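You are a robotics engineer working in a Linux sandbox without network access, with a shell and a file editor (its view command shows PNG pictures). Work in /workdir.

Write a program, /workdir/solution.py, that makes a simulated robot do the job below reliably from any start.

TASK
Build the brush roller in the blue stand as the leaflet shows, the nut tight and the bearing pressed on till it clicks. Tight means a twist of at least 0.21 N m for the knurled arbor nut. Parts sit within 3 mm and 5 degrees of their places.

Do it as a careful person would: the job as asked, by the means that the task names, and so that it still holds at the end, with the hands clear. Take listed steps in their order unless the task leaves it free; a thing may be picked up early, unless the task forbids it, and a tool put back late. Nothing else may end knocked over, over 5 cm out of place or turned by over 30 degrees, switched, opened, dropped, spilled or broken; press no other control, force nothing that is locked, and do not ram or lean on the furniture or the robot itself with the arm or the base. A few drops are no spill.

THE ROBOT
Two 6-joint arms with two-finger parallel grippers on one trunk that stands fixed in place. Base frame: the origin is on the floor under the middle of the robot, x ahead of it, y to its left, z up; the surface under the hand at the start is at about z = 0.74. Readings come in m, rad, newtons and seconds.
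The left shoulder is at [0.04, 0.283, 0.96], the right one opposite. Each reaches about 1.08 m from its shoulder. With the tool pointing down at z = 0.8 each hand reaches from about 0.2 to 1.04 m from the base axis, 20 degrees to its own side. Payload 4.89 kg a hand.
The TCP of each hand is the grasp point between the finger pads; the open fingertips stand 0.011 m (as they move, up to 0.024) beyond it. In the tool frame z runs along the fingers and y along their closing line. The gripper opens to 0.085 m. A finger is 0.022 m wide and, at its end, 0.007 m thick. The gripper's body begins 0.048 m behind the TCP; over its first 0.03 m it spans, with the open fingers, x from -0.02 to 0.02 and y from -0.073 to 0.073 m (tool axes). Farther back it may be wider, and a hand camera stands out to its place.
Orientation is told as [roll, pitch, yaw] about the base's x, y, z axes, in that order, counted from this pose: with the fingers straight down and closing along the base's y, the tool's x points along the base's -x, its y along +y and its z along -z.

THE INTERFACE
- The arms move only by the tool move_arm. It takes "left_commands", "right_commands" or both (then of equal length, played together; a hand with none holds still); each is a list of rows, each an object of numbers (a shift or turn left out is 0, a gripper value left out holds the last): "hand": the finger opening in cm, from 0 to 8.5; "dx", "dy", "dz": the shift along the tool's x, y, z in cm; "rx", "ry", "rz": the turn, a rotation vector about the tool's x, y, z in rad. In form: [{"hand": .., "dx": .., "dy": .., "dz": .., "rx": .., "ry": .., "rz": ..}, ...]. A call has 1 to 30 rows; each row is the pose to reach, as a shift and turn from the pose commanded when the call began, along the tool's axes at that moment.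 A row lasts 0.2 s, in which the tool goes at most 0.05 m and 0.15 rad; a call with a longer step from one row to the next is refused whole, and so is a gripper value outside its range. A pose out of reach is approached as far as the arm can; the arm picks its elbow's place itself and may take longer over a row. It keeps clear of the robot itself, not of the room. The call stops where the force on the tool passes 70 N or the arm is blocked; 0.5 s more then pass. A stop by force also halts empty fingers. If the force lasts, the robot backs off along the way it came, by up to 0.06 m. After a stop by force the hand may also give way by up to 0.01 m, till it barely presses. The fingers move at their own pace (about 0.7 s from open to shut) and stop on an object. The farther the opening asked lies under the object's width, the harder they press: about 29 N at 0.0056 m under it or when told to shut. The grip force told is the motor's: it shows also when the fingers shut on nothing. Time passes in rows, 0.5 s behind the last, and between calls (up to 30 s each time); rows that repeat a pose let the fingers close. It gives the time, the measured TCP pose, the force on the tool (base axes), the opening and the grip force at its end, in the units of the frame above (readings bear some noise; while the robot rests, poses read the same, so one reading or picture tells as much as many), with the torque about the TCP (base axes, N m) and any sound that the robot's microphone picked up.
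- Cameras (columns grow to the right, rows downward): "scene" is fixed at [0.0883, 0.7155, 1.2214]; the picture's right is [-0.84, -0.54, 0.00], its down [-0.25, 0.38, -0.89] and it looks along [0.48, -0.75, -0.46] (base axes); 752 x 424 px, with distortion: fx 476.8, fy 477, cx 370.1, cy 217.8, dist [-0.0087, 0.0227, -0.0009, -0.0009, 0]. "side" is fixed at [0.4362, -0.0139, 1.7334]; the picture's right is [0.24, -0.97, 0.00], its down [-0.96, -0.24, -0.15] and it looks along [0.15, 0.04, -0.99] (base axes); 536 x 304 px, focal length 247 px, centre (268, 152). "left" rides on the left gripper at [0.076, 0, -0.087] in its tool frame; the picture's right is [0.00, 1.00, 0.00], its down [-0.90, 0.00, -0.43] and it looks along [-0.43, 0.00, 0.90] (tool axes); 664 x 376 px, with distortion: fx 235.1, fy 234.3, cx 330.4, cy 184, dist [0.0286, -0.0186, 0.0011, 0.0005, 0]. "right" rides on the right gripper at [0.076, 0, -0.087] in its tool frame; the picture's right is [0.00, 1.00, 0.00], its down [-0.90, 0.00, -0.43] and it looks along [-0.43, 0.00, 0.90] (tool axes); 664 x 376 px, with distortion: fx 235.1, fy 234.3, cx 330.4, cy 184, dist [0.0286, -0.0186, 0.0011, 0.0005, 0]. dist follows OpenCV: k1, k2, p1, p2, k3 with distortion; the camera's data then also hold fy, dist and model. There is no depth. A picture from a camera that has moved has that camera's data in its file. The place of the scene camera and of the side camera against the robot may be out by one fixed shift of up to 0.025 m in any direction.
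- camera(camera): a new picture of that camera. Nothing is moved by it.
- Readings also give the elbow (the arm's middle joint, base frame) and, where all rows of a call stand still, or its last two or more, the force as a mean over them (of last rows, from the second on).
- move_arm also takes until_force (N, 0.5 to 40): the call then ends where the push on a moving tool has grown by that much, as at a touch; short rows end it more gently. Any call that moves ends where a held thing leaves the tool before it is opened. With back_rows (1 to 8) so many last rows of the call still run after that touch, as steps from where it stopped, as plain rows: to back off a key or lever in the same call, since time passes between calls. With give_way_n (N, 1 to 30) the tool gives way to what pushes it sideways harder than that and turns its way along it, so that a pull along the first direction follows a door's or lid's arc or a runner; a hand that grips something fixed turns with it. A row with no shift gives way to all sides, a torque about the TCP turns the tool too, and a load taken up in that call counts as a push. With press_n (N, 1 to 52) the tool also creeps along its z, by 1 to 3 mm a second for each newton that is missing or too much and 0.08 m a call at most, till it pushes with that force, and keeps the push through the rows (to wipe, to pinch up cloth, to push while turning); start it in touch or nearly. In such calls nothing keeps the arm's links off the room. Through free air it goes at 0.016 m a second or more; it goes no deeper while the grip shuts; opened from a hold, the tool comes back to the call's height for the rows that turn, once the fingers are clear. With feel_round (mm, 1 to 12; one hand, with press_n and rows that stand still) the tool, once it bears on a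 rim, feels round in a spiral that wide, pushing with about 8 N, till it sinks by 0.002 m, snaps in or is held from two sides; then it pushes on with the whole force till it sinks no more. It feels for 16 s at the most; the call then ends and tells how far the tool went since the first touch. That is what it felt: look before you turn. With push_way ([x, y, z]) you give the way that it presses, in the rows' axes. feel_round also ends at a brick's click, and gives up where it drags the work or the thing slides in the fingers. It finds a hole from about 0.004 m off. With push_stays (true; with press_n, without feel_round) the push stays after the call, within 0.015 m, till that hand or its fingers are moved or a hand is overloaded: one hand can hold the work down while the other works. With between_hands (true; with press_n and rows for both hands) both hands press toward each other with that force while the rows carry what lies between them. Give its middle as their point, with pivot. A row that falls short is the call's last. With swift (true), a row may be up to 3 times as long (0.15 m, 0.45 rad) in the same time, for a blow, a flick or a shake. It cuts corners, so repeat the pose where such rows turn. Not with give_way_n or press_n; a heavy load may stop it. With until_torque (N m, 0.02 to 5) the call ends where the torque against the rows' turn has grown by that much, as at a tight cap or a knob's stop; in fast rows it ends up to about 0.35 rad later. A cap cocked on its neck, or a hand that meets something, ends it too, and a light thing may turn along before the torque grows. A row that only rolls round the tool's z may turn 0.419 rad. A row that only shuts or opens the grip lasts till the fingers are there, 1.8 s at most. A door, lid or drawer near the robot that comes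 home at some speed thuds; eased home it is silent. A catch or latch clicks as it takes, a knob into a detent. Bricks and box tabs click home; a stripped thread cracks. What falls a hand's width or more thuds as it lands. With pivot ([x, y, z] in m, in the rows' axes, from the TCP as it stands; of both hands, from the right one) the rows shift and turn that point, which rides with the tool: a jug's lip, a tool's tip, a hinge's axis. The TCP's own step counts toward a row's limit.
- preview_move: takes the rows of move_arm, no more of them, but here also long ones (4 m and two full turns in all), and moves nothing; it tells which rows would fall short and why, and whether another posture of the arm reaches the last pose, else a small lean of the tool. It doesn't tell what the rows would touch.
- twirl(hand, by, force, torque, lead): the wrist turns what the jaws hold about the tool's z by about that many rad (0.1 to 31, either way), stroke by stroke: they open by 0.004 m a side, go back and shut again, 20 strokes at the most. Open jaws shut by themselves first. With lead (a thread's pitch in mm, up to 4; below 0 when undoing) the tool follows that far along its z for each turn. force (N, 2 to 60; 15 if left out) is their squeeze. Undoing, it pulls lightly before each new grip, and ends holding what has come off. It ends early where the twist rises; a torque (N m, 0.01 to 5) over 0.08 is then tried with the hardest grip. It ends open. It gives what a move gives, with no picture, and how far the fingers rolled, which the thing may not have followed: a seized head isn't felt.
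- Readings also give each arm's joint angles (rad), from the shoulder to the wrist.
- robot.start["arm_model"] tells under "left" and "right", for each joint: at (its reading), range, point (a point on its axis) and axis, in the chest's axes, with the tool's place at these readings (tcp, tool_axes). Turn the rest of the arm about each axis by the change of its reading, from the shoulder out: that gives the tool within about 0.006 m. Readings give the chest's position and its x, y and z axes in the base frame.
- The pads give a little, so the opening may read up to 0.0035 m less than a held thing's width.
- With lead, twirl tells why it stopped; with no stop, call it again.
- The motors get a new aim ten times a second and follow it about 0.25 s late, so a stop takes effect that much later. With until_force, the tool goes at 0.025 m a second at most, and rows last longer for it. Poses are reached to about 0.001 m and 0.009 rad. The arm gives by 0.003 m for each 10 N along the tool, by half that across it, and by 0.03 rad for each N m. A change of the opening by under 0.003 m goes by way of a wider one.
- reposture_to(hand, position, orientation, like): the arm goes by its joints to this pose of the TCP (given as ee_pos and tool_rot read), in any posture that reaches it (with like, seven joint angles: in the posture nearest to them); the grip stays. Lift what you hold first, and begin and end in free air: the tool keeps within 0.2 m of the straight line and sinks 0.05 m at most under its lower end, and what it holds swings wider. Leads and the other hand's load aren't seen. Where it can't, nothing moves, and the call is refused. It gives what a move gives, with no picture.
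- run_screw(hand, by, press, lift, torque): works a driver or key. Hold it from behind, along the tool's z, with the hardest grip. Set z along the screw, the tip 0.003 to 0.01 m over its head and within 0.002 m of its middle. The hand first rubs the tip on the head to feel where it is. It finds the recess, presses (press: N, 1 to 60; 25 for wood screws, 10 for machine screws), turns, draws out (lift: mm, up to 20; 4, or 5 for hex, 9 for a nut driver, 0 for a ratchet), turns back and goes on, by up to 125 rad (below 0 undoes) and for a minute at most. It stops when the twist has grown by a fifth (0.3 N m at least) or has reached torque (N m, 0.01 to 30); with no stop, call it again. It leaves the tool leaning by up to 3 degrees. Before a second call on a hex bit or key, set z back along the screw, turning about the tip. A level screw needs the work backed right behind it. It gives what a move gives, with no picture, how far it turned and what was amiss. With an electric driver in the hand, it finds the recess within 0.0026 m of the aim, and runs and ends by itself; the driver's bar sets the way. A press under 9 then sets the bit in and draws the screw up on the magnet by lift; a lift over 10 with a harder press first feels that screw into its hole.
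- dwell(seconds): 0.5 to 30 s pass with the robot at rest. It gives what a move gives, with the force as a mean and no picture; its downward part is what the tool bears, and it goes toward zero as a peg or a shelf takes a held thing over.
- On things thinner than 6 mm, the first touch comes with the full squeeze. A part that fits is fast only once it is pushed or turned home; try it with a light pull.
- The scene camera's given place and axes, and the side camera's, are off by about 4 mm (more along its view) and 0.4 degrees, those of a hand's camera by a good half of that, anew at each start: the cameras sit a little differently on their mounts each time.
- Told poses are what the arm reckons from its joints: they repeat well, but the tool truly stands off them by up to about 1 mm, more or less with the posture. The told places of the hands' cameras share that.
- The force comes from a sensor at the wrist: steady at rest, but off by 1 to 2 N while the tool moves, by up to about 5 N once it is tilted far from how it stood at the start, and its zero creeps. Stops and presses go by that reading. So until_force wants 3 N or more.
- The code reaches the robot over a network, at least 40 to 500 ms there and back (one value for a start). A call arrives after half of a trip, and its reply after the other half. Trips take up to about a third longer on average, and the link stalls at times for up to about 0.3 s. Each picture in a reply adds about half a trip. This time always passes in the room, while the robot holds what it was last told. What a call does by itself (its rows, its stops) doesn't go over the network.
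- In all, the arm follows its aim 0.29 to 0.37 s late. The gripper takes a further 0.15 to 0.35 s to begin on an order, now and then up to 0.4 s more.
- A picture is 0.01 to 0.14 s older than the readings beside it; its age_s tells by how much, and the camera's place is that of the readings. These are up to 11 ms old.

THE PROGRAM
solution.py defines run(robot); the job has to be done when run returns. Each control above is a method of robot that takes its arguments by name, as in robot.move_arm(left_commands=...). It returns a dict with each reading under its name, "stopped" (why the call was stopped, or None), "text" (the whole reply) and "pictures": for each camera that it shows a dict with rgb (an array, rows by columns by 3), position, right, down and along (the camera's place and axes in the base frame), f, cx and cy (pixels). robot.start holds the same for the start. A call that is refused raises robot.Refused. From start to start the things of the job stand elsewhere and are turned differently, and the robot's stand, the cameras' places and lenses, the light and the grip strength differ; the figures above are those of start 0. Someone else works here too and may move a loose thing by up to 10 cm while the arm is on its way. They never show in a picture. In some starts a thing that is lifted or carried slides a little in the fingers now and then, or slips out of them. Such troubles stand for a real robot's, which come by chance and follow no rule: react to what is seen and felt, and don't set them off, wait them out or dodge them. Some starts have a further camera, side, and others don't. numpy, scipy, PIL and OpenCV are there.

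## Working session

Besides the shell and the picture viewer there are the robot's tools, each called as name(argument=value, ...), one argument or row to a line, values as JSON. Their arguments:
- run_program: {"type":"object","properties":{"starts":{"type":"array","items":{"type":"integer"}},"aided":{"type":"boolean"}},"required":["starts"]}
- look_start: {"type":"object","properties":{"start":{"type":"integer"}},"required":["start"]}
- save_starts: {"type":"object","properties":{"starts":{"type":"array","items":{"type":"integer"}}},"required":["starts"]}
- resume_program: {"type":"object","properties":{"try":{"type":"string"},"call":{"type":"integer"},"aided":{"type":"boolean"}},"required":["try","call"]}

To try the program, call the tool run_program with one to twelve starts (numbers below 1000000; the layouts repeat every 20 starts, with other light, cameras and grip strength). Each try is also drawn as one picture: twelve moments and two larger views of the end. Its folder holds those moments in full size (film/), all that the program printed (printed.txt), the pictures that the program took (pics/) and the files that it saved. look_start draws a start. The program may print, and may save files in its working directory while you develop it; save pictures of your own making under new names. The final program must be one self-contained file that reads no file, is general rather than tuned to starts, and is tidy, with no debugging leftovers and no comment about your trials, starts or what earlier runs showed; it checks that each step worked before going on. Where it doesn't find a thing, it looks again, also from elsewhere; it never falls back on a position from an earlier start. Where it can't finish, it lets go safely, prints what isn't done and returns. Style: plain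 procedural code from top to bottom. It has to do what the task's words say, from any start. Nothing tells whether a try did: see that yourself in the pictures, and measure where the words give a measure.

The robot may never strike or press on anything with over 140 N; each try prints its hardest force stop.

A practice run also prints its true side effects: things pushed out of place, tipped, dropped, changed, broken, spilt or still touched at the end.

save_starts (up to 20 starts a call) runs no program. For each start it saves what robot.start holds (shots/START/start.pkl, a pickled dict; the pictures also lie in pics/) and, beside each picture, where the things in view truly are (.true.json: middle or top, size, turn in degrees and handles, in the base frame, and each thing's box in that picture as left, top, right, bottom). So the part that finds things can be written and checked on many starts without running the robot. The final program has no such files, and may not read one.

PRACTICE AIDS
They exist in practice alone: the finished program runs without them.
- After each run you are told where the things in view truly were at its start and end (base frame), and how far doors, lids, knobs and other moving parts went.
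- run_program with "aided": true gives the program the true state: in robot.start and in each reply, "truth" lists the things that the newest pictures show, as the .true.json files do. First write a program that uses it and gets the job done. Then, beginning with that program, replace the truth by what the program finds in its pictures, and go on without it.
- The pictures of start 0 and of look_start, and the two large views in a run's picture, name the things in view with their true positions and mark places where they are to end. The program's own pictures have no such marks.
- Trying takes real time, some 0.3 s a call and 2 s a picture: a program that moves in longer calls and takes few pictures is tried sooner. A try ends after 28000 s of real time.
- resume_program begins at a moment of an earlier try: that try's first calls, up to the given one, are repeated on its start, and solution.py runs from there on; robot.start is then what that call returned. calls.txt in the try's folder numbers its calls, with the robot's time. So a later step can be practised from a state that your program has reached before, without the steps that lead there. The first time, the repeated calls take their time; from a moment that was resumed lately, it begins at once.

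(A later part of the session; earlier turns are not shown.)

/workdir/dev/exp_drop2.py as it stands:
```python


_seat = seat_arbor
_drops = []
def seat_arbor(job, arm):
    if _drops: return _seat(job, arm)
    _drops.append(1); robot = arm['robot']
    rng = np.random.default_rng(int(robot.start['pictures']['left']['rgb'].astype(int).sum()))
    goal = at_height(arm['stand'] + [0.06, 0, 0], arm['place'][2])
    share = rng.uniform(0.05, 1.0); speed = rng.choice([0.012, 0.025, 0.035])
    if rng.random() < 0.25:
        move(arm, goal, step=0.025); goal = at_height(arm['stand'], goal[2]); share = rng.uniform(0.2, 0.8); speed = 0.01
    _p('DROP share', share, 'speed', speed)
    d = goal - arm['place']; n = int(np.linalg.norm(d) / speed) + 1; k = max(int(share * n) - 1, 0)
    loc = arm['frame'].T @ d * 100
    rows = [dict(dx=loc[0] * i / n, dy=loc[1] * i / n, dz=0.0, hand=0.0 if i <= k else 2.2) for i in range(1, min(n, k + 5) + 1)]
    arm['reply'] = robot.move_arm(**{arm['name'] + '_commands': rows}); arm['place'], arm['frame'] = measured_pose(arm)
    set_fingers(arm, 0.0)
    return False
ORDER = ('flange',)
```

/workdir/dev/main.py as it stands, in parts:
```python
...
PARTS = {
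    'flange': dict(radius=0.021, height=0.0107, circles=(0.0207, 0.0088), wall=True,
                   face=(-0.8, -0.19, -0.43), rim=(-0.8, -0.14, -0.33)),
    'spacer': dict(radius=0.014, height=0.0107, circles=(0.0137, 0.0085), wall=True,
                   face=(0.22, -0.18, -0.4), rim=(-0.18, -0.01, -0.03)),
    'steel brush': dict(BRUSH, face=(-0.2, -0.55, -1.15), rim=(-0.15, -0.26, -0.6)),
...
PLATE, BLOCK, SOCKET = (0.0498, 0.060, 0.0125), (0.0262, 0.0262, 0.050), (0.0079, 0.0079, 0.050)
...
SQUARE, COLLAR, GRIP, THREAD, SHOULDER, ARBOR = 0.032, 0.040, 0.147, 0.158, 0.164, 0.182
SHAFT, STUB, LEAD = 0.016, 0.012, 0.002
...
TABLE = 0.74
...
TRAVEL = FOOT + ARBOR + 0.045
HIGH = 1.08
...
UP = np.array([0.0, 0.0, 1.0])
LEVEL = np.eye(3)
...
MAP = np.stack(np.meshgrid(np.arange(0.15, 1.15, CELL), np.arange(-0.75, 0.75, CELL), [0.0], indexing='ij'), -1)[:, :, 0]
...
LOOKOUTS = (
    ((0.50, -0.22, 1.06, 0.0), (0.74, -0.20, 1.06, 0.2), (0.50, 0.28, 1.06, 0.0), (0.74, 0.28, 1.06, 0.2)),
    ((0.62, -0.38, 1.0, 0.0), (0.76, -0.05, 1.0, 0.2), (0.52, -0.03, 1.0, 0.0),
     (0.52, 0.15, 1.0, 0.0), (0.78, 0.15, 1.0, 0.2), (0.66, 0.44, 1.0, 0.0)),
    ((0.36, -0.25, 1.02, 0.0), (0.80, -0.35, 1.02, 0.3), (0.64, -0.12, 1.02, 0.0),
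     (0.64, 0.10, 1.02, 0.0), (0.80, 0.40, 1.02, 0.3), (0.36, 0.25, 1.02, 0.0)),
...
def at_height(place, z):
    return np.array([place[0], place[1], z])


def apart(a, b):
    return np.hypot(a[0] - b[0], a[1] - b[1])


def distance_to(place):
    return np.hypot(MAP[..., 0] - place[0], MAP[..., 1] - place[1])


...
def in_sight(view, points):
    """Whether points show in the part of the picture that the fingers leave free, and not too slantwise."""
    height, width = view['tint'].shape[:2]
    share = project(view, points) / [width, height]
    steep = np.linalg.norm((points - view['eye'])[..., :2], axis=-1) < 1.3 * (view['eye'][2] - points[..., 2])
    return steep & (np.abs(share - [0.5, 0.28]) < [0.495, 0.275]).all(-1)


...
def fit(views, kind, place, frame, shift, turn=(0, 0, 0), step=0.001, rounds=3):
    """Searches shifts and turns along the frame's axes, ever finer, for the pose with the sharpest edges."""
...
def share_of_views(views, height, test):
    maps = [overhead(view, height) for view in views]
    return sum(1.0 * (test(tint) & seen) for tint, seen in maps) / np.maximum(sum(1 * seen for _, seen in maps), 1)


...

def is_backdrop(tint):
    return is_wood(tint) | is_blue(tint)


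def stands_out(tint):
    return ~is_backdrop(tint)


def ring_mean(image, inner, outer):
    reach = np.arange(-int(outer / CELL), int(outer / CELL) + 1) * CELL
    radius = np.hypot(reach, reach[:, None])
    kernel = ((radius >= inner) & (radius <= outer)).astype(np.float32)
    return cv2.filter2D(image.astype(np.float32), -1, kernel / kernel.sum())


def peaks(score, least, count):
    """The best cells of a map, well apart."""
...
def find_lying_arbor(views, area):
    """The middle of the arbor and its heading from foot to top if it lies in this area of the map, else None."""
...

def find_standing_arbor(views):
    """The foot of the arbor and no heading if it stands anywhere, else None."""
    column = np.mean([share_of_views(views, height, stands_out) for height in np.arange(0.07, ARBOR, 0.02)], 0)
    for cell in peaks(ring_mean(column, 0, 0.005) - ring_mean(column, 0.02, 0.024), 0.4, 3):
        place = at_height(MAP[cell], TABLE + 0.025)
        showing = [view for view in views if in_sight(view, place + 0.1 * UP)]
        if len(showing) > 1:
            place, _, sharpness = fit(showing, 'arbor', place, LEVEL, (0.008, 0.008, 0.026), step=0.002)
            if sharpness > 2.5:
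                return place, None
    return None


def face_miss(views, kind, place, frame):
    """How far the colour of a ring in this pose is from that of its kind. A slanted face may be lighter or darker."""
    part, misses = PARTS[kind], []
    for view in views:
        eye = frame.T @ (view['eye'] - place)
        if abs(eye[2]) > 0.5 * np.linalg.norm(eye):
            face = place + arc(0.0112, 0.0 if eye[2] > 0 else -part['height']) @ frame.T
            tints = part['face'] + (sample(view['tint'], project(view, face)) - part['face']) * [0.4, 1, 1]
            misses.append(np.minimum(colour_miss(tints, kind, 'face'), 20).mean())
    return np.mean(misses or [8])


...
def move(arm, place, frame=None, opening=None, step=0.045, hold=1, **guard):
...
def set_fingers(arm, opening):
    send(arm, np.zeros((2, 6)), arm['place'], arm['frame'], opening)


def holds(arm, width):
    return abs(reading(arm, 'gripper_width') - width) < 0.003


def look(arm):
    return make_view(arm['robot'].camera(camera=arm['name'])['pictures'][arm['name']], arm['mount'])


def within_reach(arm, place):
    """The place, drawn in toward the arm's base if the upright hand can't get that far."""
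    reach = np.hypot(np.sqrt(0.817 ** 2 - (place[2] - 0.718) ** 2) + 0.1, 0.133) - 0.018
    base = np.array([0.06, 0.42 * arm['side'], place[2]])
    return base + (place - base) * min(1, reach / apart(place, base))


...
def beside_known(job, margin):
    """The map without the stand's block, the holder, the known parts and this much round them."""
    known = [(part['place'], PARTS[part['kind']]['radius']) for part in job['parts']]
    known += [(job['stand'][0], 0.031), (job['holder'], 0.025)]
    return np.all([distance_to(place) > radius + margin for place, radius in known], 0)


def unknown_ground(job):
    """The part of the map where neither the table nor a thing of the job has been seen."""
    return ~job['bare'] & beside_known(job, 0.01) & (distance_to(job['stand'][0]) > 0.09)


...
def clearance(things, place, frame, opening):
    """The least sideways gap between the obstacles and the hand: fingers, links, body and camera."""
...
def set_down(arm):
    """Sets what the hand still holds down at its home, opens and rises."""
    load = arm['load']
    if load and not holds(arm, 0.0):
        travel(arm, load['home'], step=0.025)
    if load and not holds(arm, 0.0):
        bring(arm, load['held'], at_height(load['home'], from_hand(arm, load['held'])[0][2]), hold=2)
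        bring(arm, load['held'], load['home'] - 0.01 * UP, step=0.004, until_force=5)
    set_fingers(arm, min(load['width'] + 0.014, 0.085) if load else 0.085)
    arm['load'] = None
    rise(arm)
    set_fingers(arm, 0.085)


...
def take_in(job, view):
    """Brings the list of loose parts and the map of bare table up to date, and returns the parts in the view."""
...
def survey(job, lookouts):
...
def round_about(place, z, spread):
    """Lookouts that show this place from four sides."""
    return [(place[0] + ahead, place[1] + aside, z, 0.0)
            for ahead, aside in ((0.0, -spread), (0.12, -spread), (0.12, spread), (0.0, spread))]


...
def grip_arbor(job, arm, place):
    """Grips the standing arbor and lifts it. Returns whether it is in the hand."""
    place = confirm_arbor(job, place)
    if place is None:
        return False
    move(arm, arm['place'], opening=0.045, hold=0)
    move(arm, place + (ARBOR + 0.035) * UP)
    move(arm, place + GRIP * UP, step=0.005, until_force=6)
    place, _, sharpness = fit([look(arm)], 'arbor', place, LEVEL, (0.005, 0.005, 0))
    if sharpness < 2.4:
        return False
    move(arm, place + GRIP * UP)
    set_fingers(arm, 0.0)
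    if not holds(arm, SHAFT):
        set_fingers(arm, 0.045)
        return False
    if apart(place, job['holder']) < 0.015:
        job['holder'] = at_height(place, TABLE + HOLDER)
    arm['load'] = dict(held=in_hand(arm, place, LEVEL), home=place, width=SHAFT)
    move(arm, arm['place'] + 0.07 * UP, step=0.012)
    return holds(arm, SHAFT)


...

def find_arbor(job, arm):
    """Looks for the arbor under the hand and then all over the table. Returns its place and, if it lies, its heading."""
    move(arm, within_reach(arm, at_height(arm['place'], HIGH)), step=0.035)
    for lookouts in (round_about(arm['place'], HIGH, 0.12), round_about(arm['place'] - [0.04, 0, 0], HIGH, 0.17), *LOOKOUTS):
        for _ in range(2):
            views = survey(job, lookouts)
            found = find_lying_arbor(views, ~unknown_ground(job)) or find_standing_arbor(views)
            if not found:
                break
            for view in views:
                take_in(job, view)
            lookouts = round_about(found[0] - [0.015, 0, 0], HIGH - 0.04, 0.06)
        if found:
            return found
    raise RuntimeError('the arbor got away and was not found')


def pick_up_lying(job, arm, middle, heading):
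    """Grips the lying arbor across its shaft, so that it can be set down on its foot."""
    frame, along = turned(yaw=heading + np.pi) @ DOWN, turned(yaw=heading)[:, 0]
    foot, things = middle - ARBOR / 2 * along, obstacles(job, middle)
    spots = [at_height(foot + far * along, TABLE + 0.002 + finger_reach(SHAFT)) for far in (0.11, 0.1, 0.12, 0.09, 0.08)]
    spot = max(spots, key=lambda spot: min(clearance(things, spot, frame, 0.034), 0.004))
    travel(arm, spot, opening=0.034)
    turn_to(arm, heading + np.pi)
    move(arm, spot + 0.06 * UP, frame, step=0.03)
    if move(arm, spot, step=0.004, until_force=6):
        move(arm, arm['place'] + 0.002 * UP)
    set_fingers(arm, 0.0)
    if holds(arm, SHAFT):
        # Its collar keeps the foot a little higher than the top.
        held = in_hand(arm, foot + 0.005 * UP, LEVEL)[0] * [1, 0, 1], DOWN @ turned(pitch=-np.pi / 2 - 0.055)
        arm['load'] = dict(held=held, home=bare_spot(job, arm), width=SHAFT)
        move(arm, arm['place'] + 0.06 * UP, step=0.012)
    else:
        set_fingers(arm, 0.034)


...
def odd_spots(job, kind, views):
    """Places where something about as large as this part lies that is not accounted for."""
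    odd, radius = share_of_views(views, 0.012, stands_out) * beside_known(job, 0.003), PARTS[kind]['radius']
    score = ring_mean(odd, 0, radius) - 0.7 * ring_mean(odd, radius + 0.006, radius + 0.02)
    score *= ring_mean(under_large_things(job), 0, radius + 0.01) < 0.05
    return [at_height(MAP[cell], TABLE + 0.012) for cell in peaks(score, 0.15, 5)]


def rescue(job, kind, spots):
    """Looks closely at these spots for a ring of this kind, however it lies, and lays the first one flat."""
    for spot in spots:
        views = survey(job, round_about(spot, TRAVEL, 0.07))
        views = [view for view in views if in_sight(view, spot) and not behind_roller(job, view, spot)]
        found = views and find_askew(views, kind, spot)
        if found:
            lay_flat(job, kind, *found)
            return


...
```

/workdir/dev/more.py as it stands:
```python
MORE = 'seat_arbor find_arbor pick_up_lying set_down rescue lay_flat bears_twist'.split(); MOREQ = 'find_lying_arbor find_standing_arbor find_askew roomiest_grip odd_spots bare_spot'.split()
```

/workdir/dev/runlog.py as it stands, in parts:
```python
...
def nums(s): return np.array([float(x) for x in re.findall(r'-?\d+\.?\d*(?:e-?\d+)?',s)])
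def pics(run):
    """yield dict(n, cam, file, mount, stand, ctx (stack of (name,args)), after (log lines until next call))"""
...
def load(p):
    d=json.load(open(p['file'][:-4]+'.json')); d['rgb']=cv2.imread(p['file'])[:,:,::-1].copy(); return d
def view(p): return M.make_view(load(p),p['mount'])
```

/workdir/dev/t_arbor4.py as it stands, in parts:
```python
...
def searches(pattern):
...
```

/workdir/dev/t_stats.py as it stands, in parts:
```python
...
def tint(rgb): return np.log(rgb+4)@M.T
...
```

View /tmp/m.png

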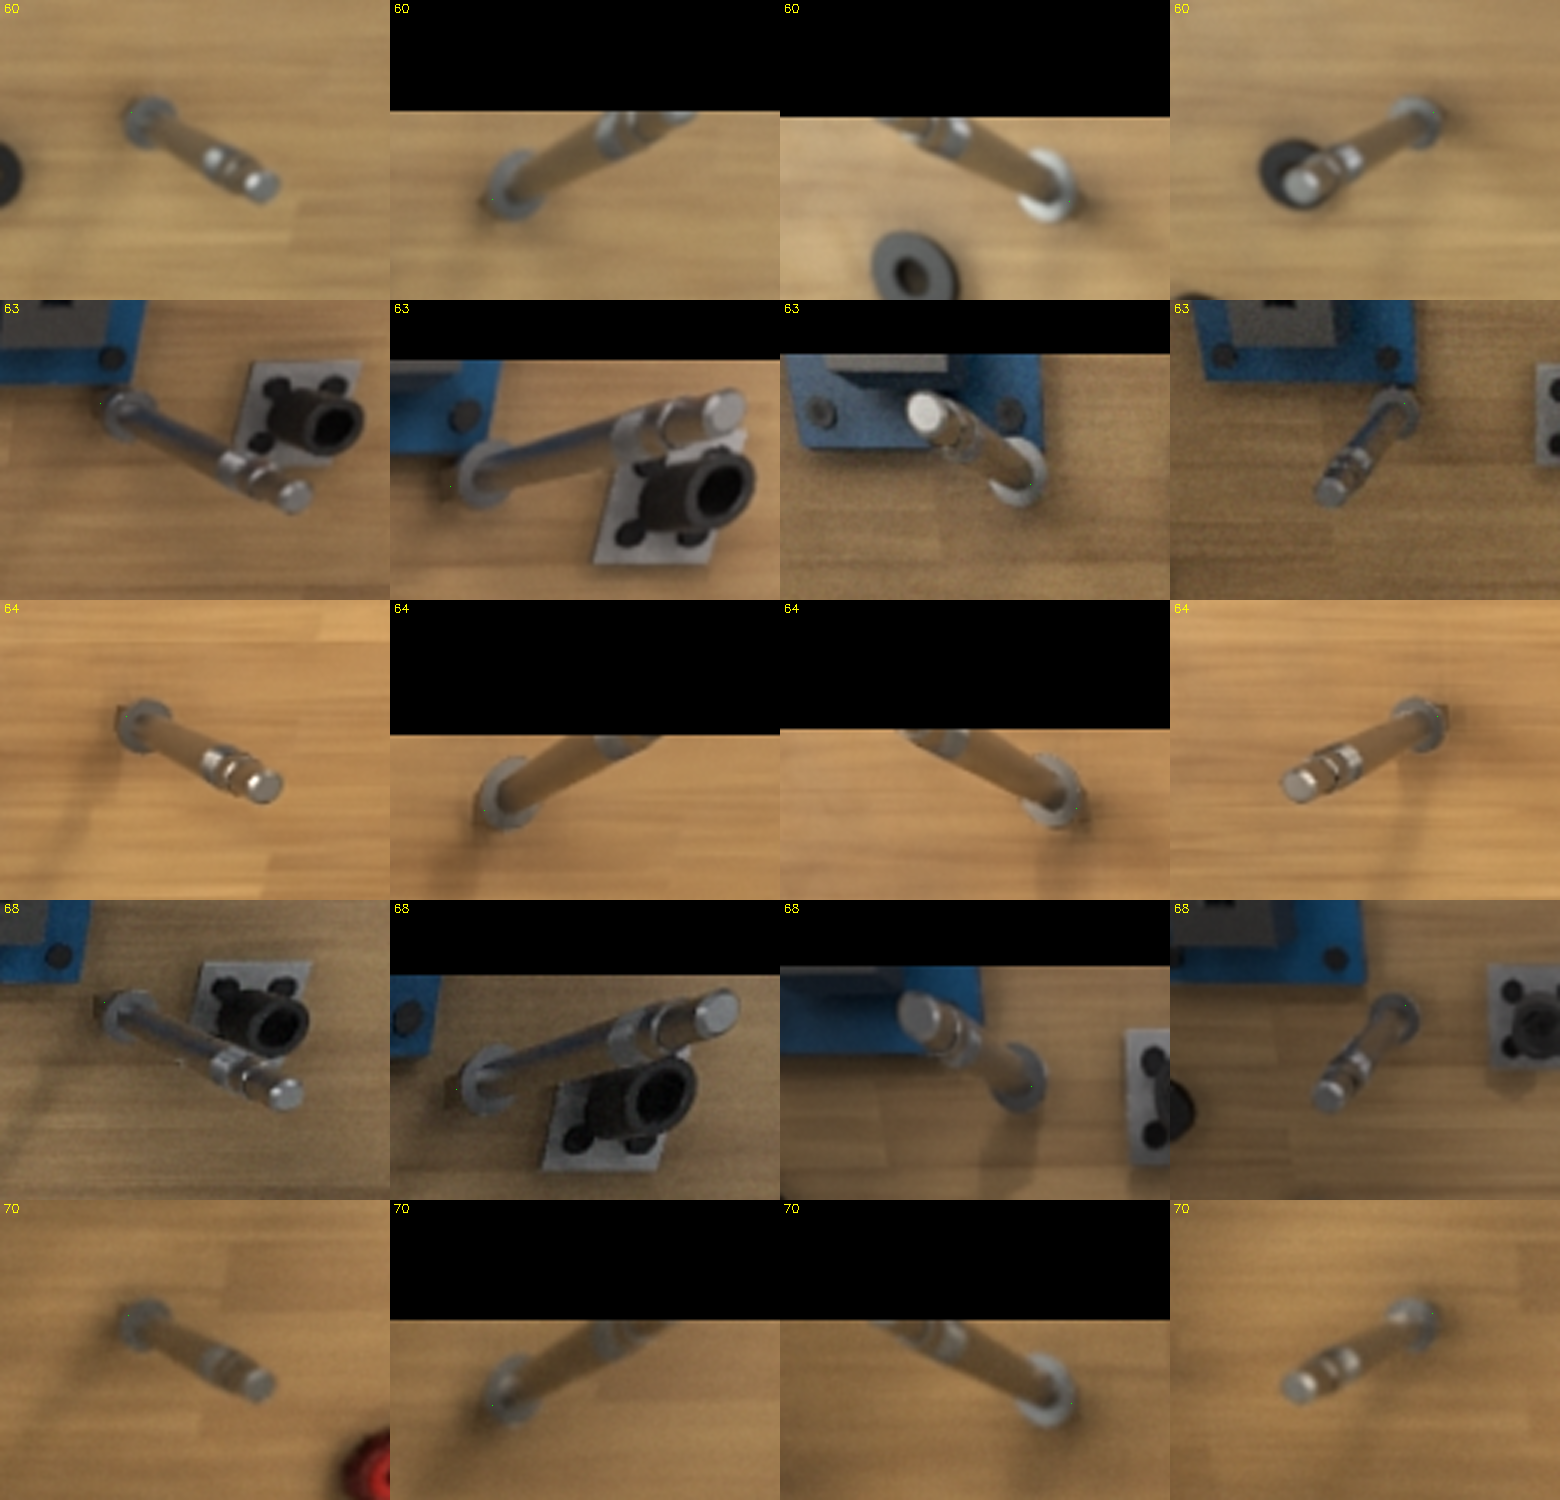

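```bash
cd /workdir; cat > /tmp/t.py <<'E'
import sys; sys.path.insert(0,'/workdir/dev')
from t_arbor4 import *
def is_steel(t): return (t[...,2]<-0.17)&(t[...,1]>-0.45)
def det(V,near):
    S=[]
    lifts=np.arange(0,0.051,0.005)
    for lift in lifts:
        s=0
        for h,a,b in ((ARBOR,0,0.004),(0.145,0,0.005),(COLLAR,0.009,0.013)):
            m=share_of_views(V,lift+h,is_steel)
            s=s+ring_mean(m,a,b)-0.5*ring_mean(m,0.017,0.022)
        S.append(s/3)
    S=np.array(S)*(distance_to(near)<0.15)
    return S.max(0),lifts[S.argmax(0)]
def cases():
    for s in range(60,72):
        run=f'016_start{s}'; P=[p for p in pics(run) if p['cam']=='left']
        T=nums([l for l in open(f'runs/{run}/log.txt') if 'TRUTH arbor [' in l][-1].split('TRUTH')[1])
        yield run,P[-4:-1],T,P[-1]['stand']+[0.06,0.08,0]
    n={}
    for run,ps,T,lk in searches('020*'):
        if len(ps)!=4 or lk[3]!=0 or lk[7]!=0: continue
        near=np.array([lk[0],(lk[1]+lk[9])/2]); n[run]=n.get(run,0)+1
        if n[run]<6: yield run,ps,T,near
for run,ps,T,near in cases():
    V=[view(p) for p in ps]; t=time.time(); sc,lift=det(V,near); out=[]
    for c in peaks(sc,0.1,3):
        place=at_height(MAP[c],TABLE+lift[c]); sh=[v for v in V if in_sight(v, place + 0.1 * UP)]
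        f=fit(sh,'arbor',place,LEVEL,(0.004,0.004,0.012),step=0.002) if sh else (place,0,0)
        true=T[4]<10 and apart(f[0],T)<0.005
        out.append(('*%s '%((f[0]+UP*ARBOR/2-T[:3])*1000) if true else '')+'%.2f/%.1f/%d'%(sc[c],f[2],len(sh)))
    print(run,'STAND' if T[4]<10 and apart(T,near)<0.15 else '-----',' | '.join(out),'%.1fs'%(time.time()-t))
E
python3 /tmp/t.py
```

```text
016_start60 STAND *[ 0.8  0.7 -6.4] 0.87/3.3/3 | 0.42/1.7/3 | 0.40/2.1/3 6.7s
016_start61 ----- 0.47/2.4/3 | 0.44/2.6/3 | 0.44/2.5/3 6.1s
016_start62 STAND *[-1.4  0.4 -3.8] 0.87/3.0/3 | 0.49/2.2/3 | 0.45/1.9/3 6.2s
016_start63 STAND *[-0.9  0.2 -3.3] 0.88/3.5/3 | 0.43/2.3/3 | 0.41/1.8/3 6.2s
016_start64 ----- 0.55/1.9/3 | 0.52/2.7/3 | 0.49/1.9/3 6.3s
016_start65 STAND *[-0.9  1.4 -1.3] 0.86/2.9/3 | 0.56/2.5/3 | 0.44/2.3/3 6.8s
016_start66 ----- 0.51/2.4/3 | 0.44/2.5/3 | 0.43/1.9/3 6.6s
016_start67 ----- 0.44/2.6/3 | 0.43/2.1/3 | 0.41/2.6/3 6.4s
016_start68 STAND *[-0.1  0.2  3.3] 0.85/3.2/3 | 0.46/1.7/3 | 0.44/2.2/3 6.3s
016_start69 ----- 0.52/2.1/3 | 0.47/2.1/3 | 0.46/2.2/3 6.0s
016_start70 STAND *[-0.7  0.3 -6.2] 0.86/3.8/3 | 0.46/2.7/3 | 0.42/2.3/3 5.9s
016_start71 ----- 0.55/2.7/3 | 0.52/2.3/3 | 0.51/2.3/3 6.0s
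020_start60 ----- 0.63/2.2/2 | 0.61/2.8/2 | 0.54/1.9/4 7.6s
020_start60 ----- 0.55/2.5/2 | 0.54/1.8/2 | 0.53/2.7/2 7.8s
020_start60 ----- 0.61/3.2/2 | 0.56/2.1/2 | 0.52/3.0/2 7.9s
020_start60 ----- 0.59/2.8/2 | 0.58/3.0/2 | 0.53/1.8/2 7.8s
020_start60 ----- 0.61/2.2/3 | 0.54/2.2/2 | 0.54/2.8/2 7.7s
020_start61 STAND *[-1.6 -0.1 -2. ] 0.76/3.6/4 | 0.47/3.0/2 | 0.45/3.0/2 7.8s
020_start61 STAND *[-1.6  0.3  2.2] 0.77/3.8/4 | 0.57/2.5/2 | 0.52/1.9/2 7.7s
020_start62 STAND *[-1.  -0.2  0. ] 0.83/3.1/4 | 0.56/2.6/2 | 0.52/3.0/2 7.7s
020_start62 STAND *[-0.3  0.2  4.2] 0.82/3.1/4 | 0.53/1.8/2 | 0.52/1.4/4 8.2s
020_start62 STAND *[-0.6  1.1 -3.8] 0.89/3.6/4 | 0.60/1.2/3 | 0.51/1.6/4 8.4s
020_start62 STAND *[-0.8  0.7 -5.3] 0.82/3.2/4 | 0.53/1.4/4 | 0.51/2.7/2 8.5s
020_start63 STAND *[-1.4  0.6  0. ] 0.74/4.2/4 | 0.54/3.1/2 | 0.50/2.5/2 8.6s
020_start63 ----- 0.57/1.3/2 | 0.50/1.2/2 | 0.48/1.2/2 8.2s
020_start63 STAND *[-1.4  0.3 -1.3] 0.82/4.2/4 | 0.51/2.3/4 | 0.45/1.9/4 8.0s
020_start63 ----- 0.56/1.4/2 | 0.50/1.3/2 | 0.47/1.2/2 7.6s
020_start63 ----- 0.65/1.5/2 | 0.59/1.3/2 | 0.58/1.3/4 7.6s
020_start64 ----- 0.64/2.4/2 | 0.49/2.2/2 | 0.47/2.4/2 7.5s
020_start64 ----- 0.77/2.2/2 | 0.50/1.6/2 | 0.49/1.9/2 7.7s
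020_start64 STAND *[ 0.   0.7 -3.6] 0.87/3.2/4 | 0.41/2.4/2 | 0.38/1.3/2 8.0s
020_start64 STAND *[-0.4  0.   1.1] 0.84/4.7/4 | 0.47/1.3/2 | 0.46/1.4/2 7.5s
020_start64 ----- 0.68/1.8/2 | 0.66/1.3/2 | 0.58/1.1/2 7.7s
020_start65 STAND *[ 0.1  0.2 -0.7] 0.86/3.2/4 | 0.53/2.3/2 | 0.50/2.5/2 7.7s
020_start65 ----- 0.68/1.3/2 | 0.61/1.2/2 | 0.58/1.4/2 7.6s
020_start65 STAND *[-0.1 -0.4  0. ] 0.87/3.3/4 | 0.61/1.3/3 | 0.55/1.8/4 7.6s
020_start65 ----- 0.66/1.2/2 | 0.62/2.1/2 | 0.60/1.2/2 7.5s
020_start65 ----- 0.72/1.5/2 | 0.68/1.8/2 | 0.65/1.4/4 7.4s
020_start66 ----- 0.52/2.2/4 | 0.42/2.4/2 | 0.42/2.1/4 7.4s
020_start66 ----- 0.31/1.8/2 | 0.28/1.6/2 | 0.28/1.5/2 7.6s
020_start66 ----- 0.47/1.4/3 | 0.46/2.0/4 | 0.44/1.3/4 7.8s
020_start66 ----- 0.37/1.9/2 | 0.33/2.1/2 | 0.30/1.7/2 7.6s
020_start67 ----- 0.53/2.5/4 | 0.52/2.4/4 | 0.43/1.8/4 8.1s
020_start67 ----- 0.65/3.1/2 | 0.62/3.0/2 | 0.62/2.9/2 8.2s
020_start67 STAND *[-0.2 -0.3  1.1] 0.88/3.0/4 | 0.39/2.0/4 | 0.37/1.3/4 8.2s
020_start67 STAND *[-0.4 -1.2 -0.2] 0.86/4.4/4 | 0.47/2.0/4 | 0.43/1.8/2 7.8s
020_start67 ----- 0.32/1.8/2 | 0.31/1.7/2 | 0.29/1.6/4 8.4s
020_start68 STAND *[ 0.2 -0.1  0. ] 0.81/3.3/4 | 0.59/2.0/2 | 0.56/2.1/2 8.3s
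020_start68 ----- 0.55/1.6/2 | 0.52/1.3/2 | 0.49/1.2/2 8.4s
020_start68 ----- 0.63/1.9/4 | 0.62/2.0/2 | 0.53/1.9/2 8.7s
020_start68 ----- 0.61/1.7/1 | 0.57/2.1/3 | 0.56/1.7/3 8.3s
020_start68 ----- 0.54/1.4/2 | 0.48/1.2/4 | 0.48/1.6/2 8.1s
020_start69 ----- 0.48/2.4/2 | 0.48/1.9/4 | 0.44/2.6/2 8.2s
020_start69 ----- 0.72/2.7/2 | 0.64/3.0/2 | 0.62/2.6/2 8.5s
020_start69 STAND *[-0.7  1.3 -7.8] 0.84/3.4/4 | 0.39/1.5/2 | 0.37/2.2/2 8.7s
020_start69 STAND *[-1.3  0.2 -2. ] 0.85/4.2/4 | 0.50/1.5/2 | 0.44/1.9/2 8.5s
020_start69 ----- 0.69/1.3/2 | 0.68/1.7/2 | 0.67/1.5/2 8.8s
020_start70 ----- 0.62/2.0/3 | 0.48/2.6/2 | 0.47/2.1/2 8.9s
020_start70 ----- 0.52/2.2/2 | 0.46/2.5/2 | 0.46/2.1/2 8.8s
020_start70 STAND *[ 0.2 -1.1 -4.9] 0.86/3.0/4 | 0.37/2.4/2 | 0.37/2.4/2 8.6s
020_start70 STAND *[ 0.  -0.9 -0.9] 0.89/3.7/4 | 0.51/1.1/2 | 0.36/1.2/3 8.6s
020_start70 ----- 0.72/1.5/2 | 0.69/1.5/2 | 0.66/1.5/2 8.6s
020_start71 ----- 0.54/2.5/2 | 0.50/3.5/2 | 0.50/2.6/2 8.7s
020_start71 ----- 0.62/3.2/2 | 0.60/2.9/2 | 0.60/3.2/2 8.5s
020_start71 STAND *[-0.7  0.  -5.8] 0.88/3.4/4 | 0.44/2.7/2 | 0.40/2.0/2 8.3s
020_start71 STAND *[-1.6  0.2 -0.2] 0.87/4.6/4 | 0.47/1.3/2 | 0.46/2.3/4 8.5s
020_start71 ----- 0.67/1.9/2 | 0.66/1.5/2 | 0.64/1.0/2 8.3s
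```

```bash
cd /workdir; cat > /tmp/t.py <<'E'
import sys,time; sys.path.insert(0,'/workdir/dev')
from runlog import *
from main import *
np.set_printoptions(precision=1,suppress=True,linewidth=200)
rng=np.random.default_rng(0)
for path in sorted(glob.glob('/workdir/runs/017*')+glob.glob('/workdir/runs/020*')):
    run=path.split('/')[-1]
    T=nums([l for l in open(f'{path}/log.txt') if 'TRUTH arbor [' in l][0].split('TRUTH')[1]); foot=at_height(T,0.748)
    p=[p for p in pics(run) if p['ctx'] and p['ctx'][-1].startswith('grip_arbor')][0]; v=view(p); out=[]
    a=fit([v],'arbor',foot,LEVEL,(0.005,0.005,0))
    for dz in (-0.007,0.006):
        t=time.time(); f=fit([v],'arbor',foot+[*rng.uniform(-0.002,0.002,2),dz],LEVEL,(0.005,0.005,0.009)); out.append('%s %.2f'%((f[0]-foot)*1000,f[2]))
    print(run,(a[0]-foot)*1000,'%.2f'%a[2],'|',*out,'%.1fs'%(time.time()-t))
E
python3 /tmp/t.py; grep -A14 "pick_up_lying" runs/020_start60/log.txt | cut -c1-220 | head -40;  grep -A28 "pick_up_lying" runs/020_start64/log.txt | cut -c1-220 | head -32
```

```text
017_start72 [0.2 0.2 0. ] 4.33 | [-3.1  0.2  2.4] 4.51 [-2.9  0.2  2.3] 4.51 0.1s
017_start73 [ 1.  -0.1  0. ] 4.04 | [-2.1 -0.   2. ] 4.05 [-2.  0.  2.] 4.05 0.1s
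017_start74 [ 0.6 -1.   0. ] 4.19 | [-1.9 -1.1  2.1] 4.45 [-2.  -1.2  2.1] 4.44 0.1s
017_start75 [-3.1  0.   0. ] 4.12 | [-2.8  0.1  2.7] 4.33 [-2.9  0.1  2.7] 4.32 0.1s
017_start76 [-3.   0.8  0. ] 3.68 | [-2.3  0.7  2.2] 3.89 [-2.1  0.8  2.1] 3.89 0.1s
017_start77 [0.9 0.1 0. ] 4.50 | [-1.1  0.2  1.4] 4.64 [-1.   0.3  1.3] 4.62 0.1s
017_start78 [1.1 0.4 0. ] 4.74 | [-1.1  0.5  1.7] 4.74 [-1.   0.6  1.7] 4.78 0.1s
017_start79 [0.1 0.4 0. ] 4.83 | [-1.9  0.5  1.4] 4.99 [-1.9  0.4  1.4] 4.98 0.1s
017_start86 [1. 0. 0.] 4.14 | [-1.7 -0.   1.8] 4.32 [-1.9 -0.1  2. ] 4.34 0.1s
017_start87 [-3.  -0.6  0. ] 3.18 | [-2.6 -0.4  2.2] 3.41 [-2.7 -0.5  2.3] 3.39 0.1s
017_start89 [0.4 0.1 0. ] 4.77 | [-1.7  0.1  1.7] 5.02 [-3.2  0.1  5.4] 5.03 0.1s
017_start91 [ 1.  -0.1  0. ] 4.42 | [-2.5  0.   2.7] 4.63 [-2.5 -0.1  2.7] 4.63 0.1s
020_start60 [1.6 0.7 0. ] 4.18 | [-1.8  0.9  2.6] 4.36 [-1.7  0.8  2.6] 4.36 0.1s
020_start61 [0.6 0.6 0. ] 4.33 | [-2.3  0.7  1.9] 4.48 [-2.3  0.6  2. ] 4.47 0.1s
020_start62 [0.3 0.4 0. ] 3.73 | [-2.2  0.3  2.2] 3.85 [-2.3  0.4  2.3] 3.85 0.1s
020_start63 [ 0.6 -0.1  0. ] 3.83 | [-2.   0.   2.3] 3.97 [-2.2 -0.1  2.4] 3.97 0.1s
020_start64 [1.  0.2 0. ] 4.03 | [-1.4  0.1  1.7] 4.14 [-1.2  0.2  1.6] 4.13 0.1s
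020_start65 [1.3 0.8 0. ] 3.50 | [-1.4  0.6  2. ] 3.70 [-1.4  0.6  2. ] 3.71 0.1s
020_start66 [1.  0.8 0. ] 4.27 | [-0.8  0.7  1.2] 4.43 [-0.7  0.7  1.1] 4.43 0.1s
020_start67 [ 0.4 -0.1  0. ] 3.70 | [-1.7 -0.1  2. ] 3.96 [-1.8 -0.2  2. ] 3.99 0.1s
020_start68 [0.9 0.3 0. ] 4.22 | [-1.4  0.3  1.7] 4.30 [-1.7  0.4  1.8] 4.28 0.1s
020_start69 [0.8 0.6 0. ] 4.31 | [-1.5  0.6  1.8] 4.59 [-2.9  0.6  5.7] 4.56 0.1s
020_start70 [0.4 0.2 0. ] 4.05 | [-1.9  0.2  1.7] 4.22 [-1.8  0.2  1.7] 4.22 0.1s
020_start71 [0.2 1.1 0. ] 4.48 | [-2.9  1.1  2.2] 4.60 [-2.7  1.1  2.1] 4.60 0.1s
 117.8    pick_up_lying (left [670.  52. 751.] 4.6)
 126.9      #74 move_ l [671.2  63.3 985.2] [-0.1 -0.1  0.1] F [-0.3 -0.3 -0.2] Tz 0.03 w 34.3 0.2  
 128.4      #75 move_ l [671.3  63.3 985.2] [ 0.  -0.2 83.5] F [ 0.  -0.1 -0.2] Tz 0.02 w 34.3 0.1  
 130.6      #76 move_ l [671.3  63.  826.7] [ 0.  -0.2 83.5] F [0.2 0.7 0. ] Tz 0.02 w 34.3 0.3  
 134.4      #77 move_ l [671.4  63.1 774.8] [ 0.  -0.2 83.4] F [-0.2  0.3  1.4] Tz 0.01 w 34.3 0.4 {'until_force': 6} stopped in row 16 (left hand): the force on the tool changed by as much as was asked; the commanded po
 135.6      #78 move_ l [671.4  62.9 776.9] [-0.1 -0.2 83.4] F [-0.5  0.6 -0.1] Tz 0.0 w 34.3 0.2  
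 137.2      #79 move_ l [672.3  62.6 783.9] [-0.3 -0.4 83.5] F [-0.1  0.3  1.2] Tz 0.02 w 0.0 35.7  stopped in row 2 (left hand): the held thing left the tool; the commanded pose is now the measured one
 139.0      #80 move_ l [672.3  62.6 783.9] [-0.3 -0.4 83.5] F [-0.2  0.2 -0.2] Tz 0.02 w 33.9 0.0  
 139.0    set_down (left)
 140.9      #81 move_ l [675.   62.7 784.3] [-0.5 -0.4 83.6] F [ 6.8  0.  -1.5] Tz 0.06 w 84.6 0.1  
 142.9      #82 move_ l [672.5  62.9 984.2] [-0.4 -0.4 83.5] F [ 0.   0.1 -0.7] Tz 0.02 w 85.0 0.0  
 144.0      #83 move_ l [672.8  63.  984.6] [-0.3 -0.4 83.5] F [-0.2  0.3 -0.8] Tz 0.02 w 85.0 0.1  
 144.0    find_arbor (left)
 145.6      #84 move_ l [ 673.1   63.2 1079.5] [-0.3 -0.4 83.5] F [-0.3 -0.3  0. ] Tz -0.01 w 85.0 0.0  
 145.6      survey (((0.673 -0.05708 1.08 0) (0.793 -0.05708 1.08 0) (0.793 0.1829 1.08 0) (0.673 0.1829 1.08 0)))
--
 177.3    pick_up_lying (left [662.  52. 751.] 4.64)
 185.1      #104 move_ l [663.3  62.7 985. ] [0.  0.  0.1] F [ 0.   0.3 -0.1] Tz 0.02 w 33.9 0.0  
 186.6      #105 move_ l [663.4  62.8 985.2] [ 0.  -0.1 85.8] F [-0.2  0.5 -0.2] Tz -0.01 w 33.9 0.0  
 188.8      #106 move_ l [663.1  62.9 826.3] [ 0.  -0.1 85.7] F [0.  0.2 0.2] Tz 0.03 w 33.9 0.1  
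 192.5      #107 move_ l [662.8  63.2 774.8] [ 0.2 -0.1 85.7] F [-0.5  0.6  1.6] Tz 0.01 w 33.9 0.5 {'until_force': 6} stopped in row 16 (left hand): the force on the tool changed by as much as was asked; the commanded p
 193.7      #108 move_ l [662.9  63.1 777.1] [ 0.  -0.1 85.7] F [ 0.1  0.2 -0.5] Tz -0.01 w 33.9 0.1  
 195.4      #109 move_ l [664.5  62.5 783.4] [-0.4 -0.2 85.6] F [ 0.9 -0.1 12.1] Tz 0.01 w 0.0 34.1  
 197.8      #110 move_ l [664.5  62.5 783.6] [-0.4 -0.2 85.6] F [-0.1  0.4 -0.1] Tz 0.01 w 33.9 0.1  
 197.8    set_down (left)
 199.5      #111 move_ l [669.5  63.  785.2] [-0.6 -0.4 85.9] F [13.1  0.  -0.7] Tz 0.09 w 83.1 0.0  
 201.5      #112 move_ l [664.8  64.2 977. ] [ 0.  -0.1 85.9] F [ 0.1  0.3 -0.3] Tz 0.01 w 85.0 0.1  
 202.7      #113 move_ l [664.9  64.2 976.7] [ 0.1 -0.1 85.9] F [ 0.   0.  -0.2] Tz 0.0 w 85.0 0.2  
 202.7    find_arbor (left)
 204.2      #114 move_ l [ 665.1   64.1 1079.9] [ 0.1 -0.1 85.9] F [ 0.3  0.  -0.5] Tz 0.0 w 85.0 0.1  
 204.2      survey (((0.6649 -0.05583 1.08 0) (0.7849 -0.05583 1.08 0) (0.7849 0.1842 1.08 0) (0.6649 0.1842 1.08 0)))
--
 391.3    pick_up_lying (left [664.  48. 751.] 1.52)
 398.8      #218 move_ l [663.8  36.4 984.3] [0.2 0.  0. ] F [-0.3  0.5  0.5] Tz 0.01 w 33.5 0.1  
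 400.5      #219 move_ l [663.9  36.6 984.4] [  0.    0.  -92.8] F [-0.2  0.6  0.2] Tz 0.02 w 33.5 0.0  
 402.7      #220 move_ l [663.3  37.  826.9] [  0.    0.  -92.7] F [0.2 0.5 0.4] Tz 0.03 w 33.5 0.1  
 406.6      #221 move_ l [663.6  37.5 774.9] [ -0.1   0.  -92.7] F [-0.2  0.   0.6] Tz 0.01 w 33.5 0.3 {'until_force': 6} stopped in row 17 (left hand): the force on the tool changed by as much as was asked; the commande
 407.8      #222 move_ l [663.7  37.5 776.9] [  0.    0.  -92.7] F [0.  0.3 0.2] Tz 0.01 w 33.5 0.0  
 409.5      #223 move_ l [664.7  37.1 782.3] [  0.3   0.1 -92.7] F [ 0.4  0.2 10. ] Tz 0.03 w 0.0 33.9  
 411.7      #224 move_ l [664.5  37.1 782.5] [  0.2   0.2 -92.7] F [ 0.1  0.2 -0.1] Tz 0.0 w 33.9 0.0  
 133.5    pick_up_lying (left [744.  26. 751.] 4.76)
 141.6      #76 move_ l [744.7   6.4 984.7] [0.1 0.2 0. ] F [0. 0. 0.] Tz -0.01 w 33.4 0.1  
 143.4      #77 move_ l [744.8   6.7 984.8] [ 0.2  0.2 92.6] F [0.3 0.2 0.6] Tz 0.01 w 33.4 0.0  
 145.5      #78 move_ l [745.2   6.5 827.3] [ 0.2  0.2 92.6] F [ 0.6 -0.1  0.9] Tz 0.01 w 33.4 0.1  
 149.7      #79 move_ l [744.9   6.8 767.3] [ 0.2  0.2 92.6] F [-0.3 -0.1  0.5] Tz 0.0 w 33.4 0.2 {'until_force': 6} 
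 151.7      #80 move_ l [744.8   6.7 767.3] [-0.1 -0.3 92.6] F [-0.4  0.1  0.3] Tz 0.02 w 16.0 22.4  
 151.7      bare_spot () -> [470. 450. 740.]
 153.8      #81 move_ l [745.1   6.8 826.9] [-0.1 -0.1 92.6] F [-0.2 -0.2 -2.5] Tz 0.0 w 16.0 23.2  
 153.8    set_down (left)
 155.6      #82 move_ l [745.    7.  984.6] [ 0.  -0.2 92.6] F [-0.1  0.3 -2.4] Tz 0.0 w 16.0 21.8  
 157.5      #83 move_ l [745.3   6.9 984.8] [-0.1  0.   0.4] F [ 0.2  0.1 -2.3] Tz 0.0 w 16.0 23.1  
 162.7      #84 move_ l [469.8 449.9 984.6] [ 0.   0.2 -0.1] F [-0.9 -0.1 -1.9] Tz -0.03 w 16.0 22.9  
 166.2      #85 move_ l [ 488.1  450.4 1081.1] [-176.9   87.1 -177. ] F [ 3.  -0.2 -1.7] Tz -0.05 w 16.0 22.5  
 170.2      #86 move_ l [ 488.4  450.1 1021. ] [-176.7   87.1 -176.9] F [ 2.6  0.  -1.4] Tz -0.01 w 16.0 22.8 {'until_force': 5} 
 174.2      #87 move_ l [487.9 449.9 960.3] [178.8  86.8 179. ] F [ 2.9  0.2 -1.1] Tz 0.0 w 16.0 22.8 {'until_force': 5} 
 178.1      #88 move_ l [487.9 449.7 899.8] [179.3  86.9 179.5] F [ 2.4  0.6 -1.1] Tz 0.08 w 16.0 23.4 {'until_force': 5} 
 181.9      #89 move_ l [487.9 450.2 849.5] [179.6  86.8 179.8] F [2.9 0.5 1.2] Tz 0.05 w 16.0 22.7 {'until_force': 5} stopped in row 16 (left hand): the force on the tool changed by as much as was asked; the commanded p
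 183.7      #90 move_ l [487.8 450.2 849.5] [179.4  86.8 179.6] F [2.9 0.  0.6] Tz -0.01 w 30.0 0.1  
 185.2      #91 move_ l [487.9 450.3 985.1] [179.6  86.9 179.8] F [ 2.6 -0.3  0.2] Tz -0.09 w 30.0 0.0  
 187.0      #92 move_ l [487.9 450.2 985. ] [179.4  86.8 179.6] F [ 2.2 -0.4  0.6] Tz -0.08 w 84.7 0.0  
 187.0    find_arbor (left)
 188.6      #93 move_ l [ 487.7  450.  1080.2] [179.5  86.9 179.6] F [ 2.8 -0.3  0.7] Tz -0.05 w 84.7 0.0  
 188.6      survey (((0.4878 0.3302 1.08 0) (0.6078 0.3302 1.08 0) (0.6078 0.5702 1.08 0) (0.4878 0.5702 1.08 0)))
 191.9        #94 move_ l [ 487.5  330.5 1080.6] [-0.1  0.  -0.2] F [ 0.1  0.1 -0.2] Tz 0.0 w 84.7 0.0  
 191.9        #95 PIC left
 191.9             TRUTH arbor [0.47, 0.45, 0.831] yaw 91.0 tilt 0 [0.74, 0.922]
 193.7        #96 move_ l [ 607.5  329.7 1079.3] [-0.1  0.1 -0.3] F [-0.2  0.  -0.3] Tz 0.01 w 84.7 0.1  
 193.7        #97 PIC left
 196.1        #98 move_ l [ 607.2  570.7 1080.3] [-0.1  0.1 -0.3] F [0.  0.1 0. ] Tz 0.01 w 84.7 0.0  
```

```bash
cd /workdir; python3 - <<'E'
p='/workdir/dev/main.py'
s=open(p).read()
def rep(a,b):
    global s
    assert s.count(a)==1, a
    s=s.replace(a,b)
def between(start,end,new):
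    global s
    i=s.index(start); j=s.index(end,i)
    s=s[:i]+new+s[j:]
between('def find_standing_arbor(','def face_miss(','''def find_standing_arbor(views, near):
    """The foot of the arbor and no heading if it stands about here, on the table or on anything low, else None."""
    lifts, scores = np.arange(0, BLOCK[2] + 0.001, 0.005), []
    for lift in lifts:
        # The polished shaft mirrors the table; only the tip, the thread and the collar show as steel.
        score = 0
        for z, inner, outer in ((ARBOR, 0.0, 0.004), (GRIP, 0.0, 0.005), (COLLAR, 0.009, 0.013)):
            steel = share_of_views(views, lift + z, is_steel)
            score += (ring_mean(steel, inner, outer) - 0.5 * ring_mean(steel, 0.017, 0.022)) / 3
        scores.append(score * (distance_to(near) < 0.15))
    score, lift = np.max(scores, 0), lifts[np.argmax(scores, 0)]
    for cell in peaks(score, 0.65, 3):
        place = at_height(MAP[cell], TABLE + lift[cell])
        showing = [view for view in views if in_sight(view, place + 0.1 * UP)]
        if len(showing) > 1:
            place, _, sharpness = fit(showing, 'arbor', place, LEVEL, (0.004, 0.004, 0.012), step=0.002)
            if sharpness * score[cell] > 2.2:
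                return place, None
    return None


''')
rep('''def is_backdrop(tint):''','''def is_steel(tint):
    return (tint[..., 1] > -0.45) & (tint[..., 2] < -0.17)


def is_backdrop(tint):''')
rep('''def stands_out(tint):
    return ~is_backdrop(tint)


''','')
rep('''    odd, radius = share_of_views(views, 0.012, stands_out) * beside_known(job, 0.003), PARTS[kind]['radius']
''','''    odd = share_of_views(views, 0.012, lambda tint: ~is_backdrop(tint)) * beside_known(job, 0.003)
    radius = PARTS[kind]['radius']
''')
rep("((0.0, -spread), (0.12, -spread), (0.12, spread), (0.0, spread))","((-0.01, -spread), (0.09, -spread), (0.09, spread), (-0.01, spread))")
rep("round_about(spot, TRAVEL, 0.07)","round_about(spot + [0.03, 0, 0], TRAVEL, 0.07)")
between('def find_arbor(','def pick_up_lying(','''def find_arbor(job, arm):
    """Looks for the arbor under the hand and then all over the table. Returns its place and, if it lies, its heading."""
    move(arm, within_reach(arm, at_height(arm['place'], HIGH)), step=0.035)
    lost, on_table = arm['place'], ring_mean(unknown_ground(job), 0, 0.05) < 0.1
    for lookouts in (round_about(lost, HIGH, 0.1), round_about(lost + [0.03, 0, 0], HIGH, 0.15), *LOOKOUTS):
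        near = lost
        for _ in range(2):
            views = survey(job, lookouts)
            found = find_standing_arbor(views, near) or find_lying_arbor(views, on_table)
            if not found:
                break
            for view in views:
                take_in(job, view)
            near = found[0]
            lookouts = round_about(near, HIGH - 0.04, 0.06)
        if found:
            return found
    raise RuntimeError('the arbor got away and was not found')


''')
rep('''    if move(arm, spot, step=0.004, until_force=6):
        move(arm, arm['place'] + 0.002 * UP)
    set_fingers(arm, 0.0)
    if holds(arm, SHAFT):''','''    if move(arm, spot, step=0.004, until_force=6):
        # A finger has landed on something beside the arbor: roll it clear of that first.
        spot = max(spot + frame[:, 1] * [[0.025], [-0.025]], key=lambda spot: clearance(things, spot, frame, 0.034))
        move(arm, at_height(spot, arm['place'][2] + 0.001), step=0.004, until_force=6)
        move(arm, spot, step=0.004, until_force=6)
    set_fingers(arm, 0.0)
    if holds(arm, SHAFT):''')
rep("place, _, sharpness = fit([look(arm)], 'arbor', place, LEVEL, (0.005, 0.005, 0))","place, _, sharpness = fit([look(arm)], 'arbor', place, LEVEL, (0.005, 0.005, 0.006))")
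rep('''    set_fingers(arm, min(load['width'] + 0.014, 0.085) if load else 0.085)
''','''    if load:
        set_fingers(arm, load['width'] + 0.014)
''')
open(p,'w').write(s)
E
cat dev/main.py dev/exp_drop2.py dev/more.py dev/debug.py > solution.py; python3 -m py_compile solution.py; rm -rf __pycache__
```

```text
(no output)
```

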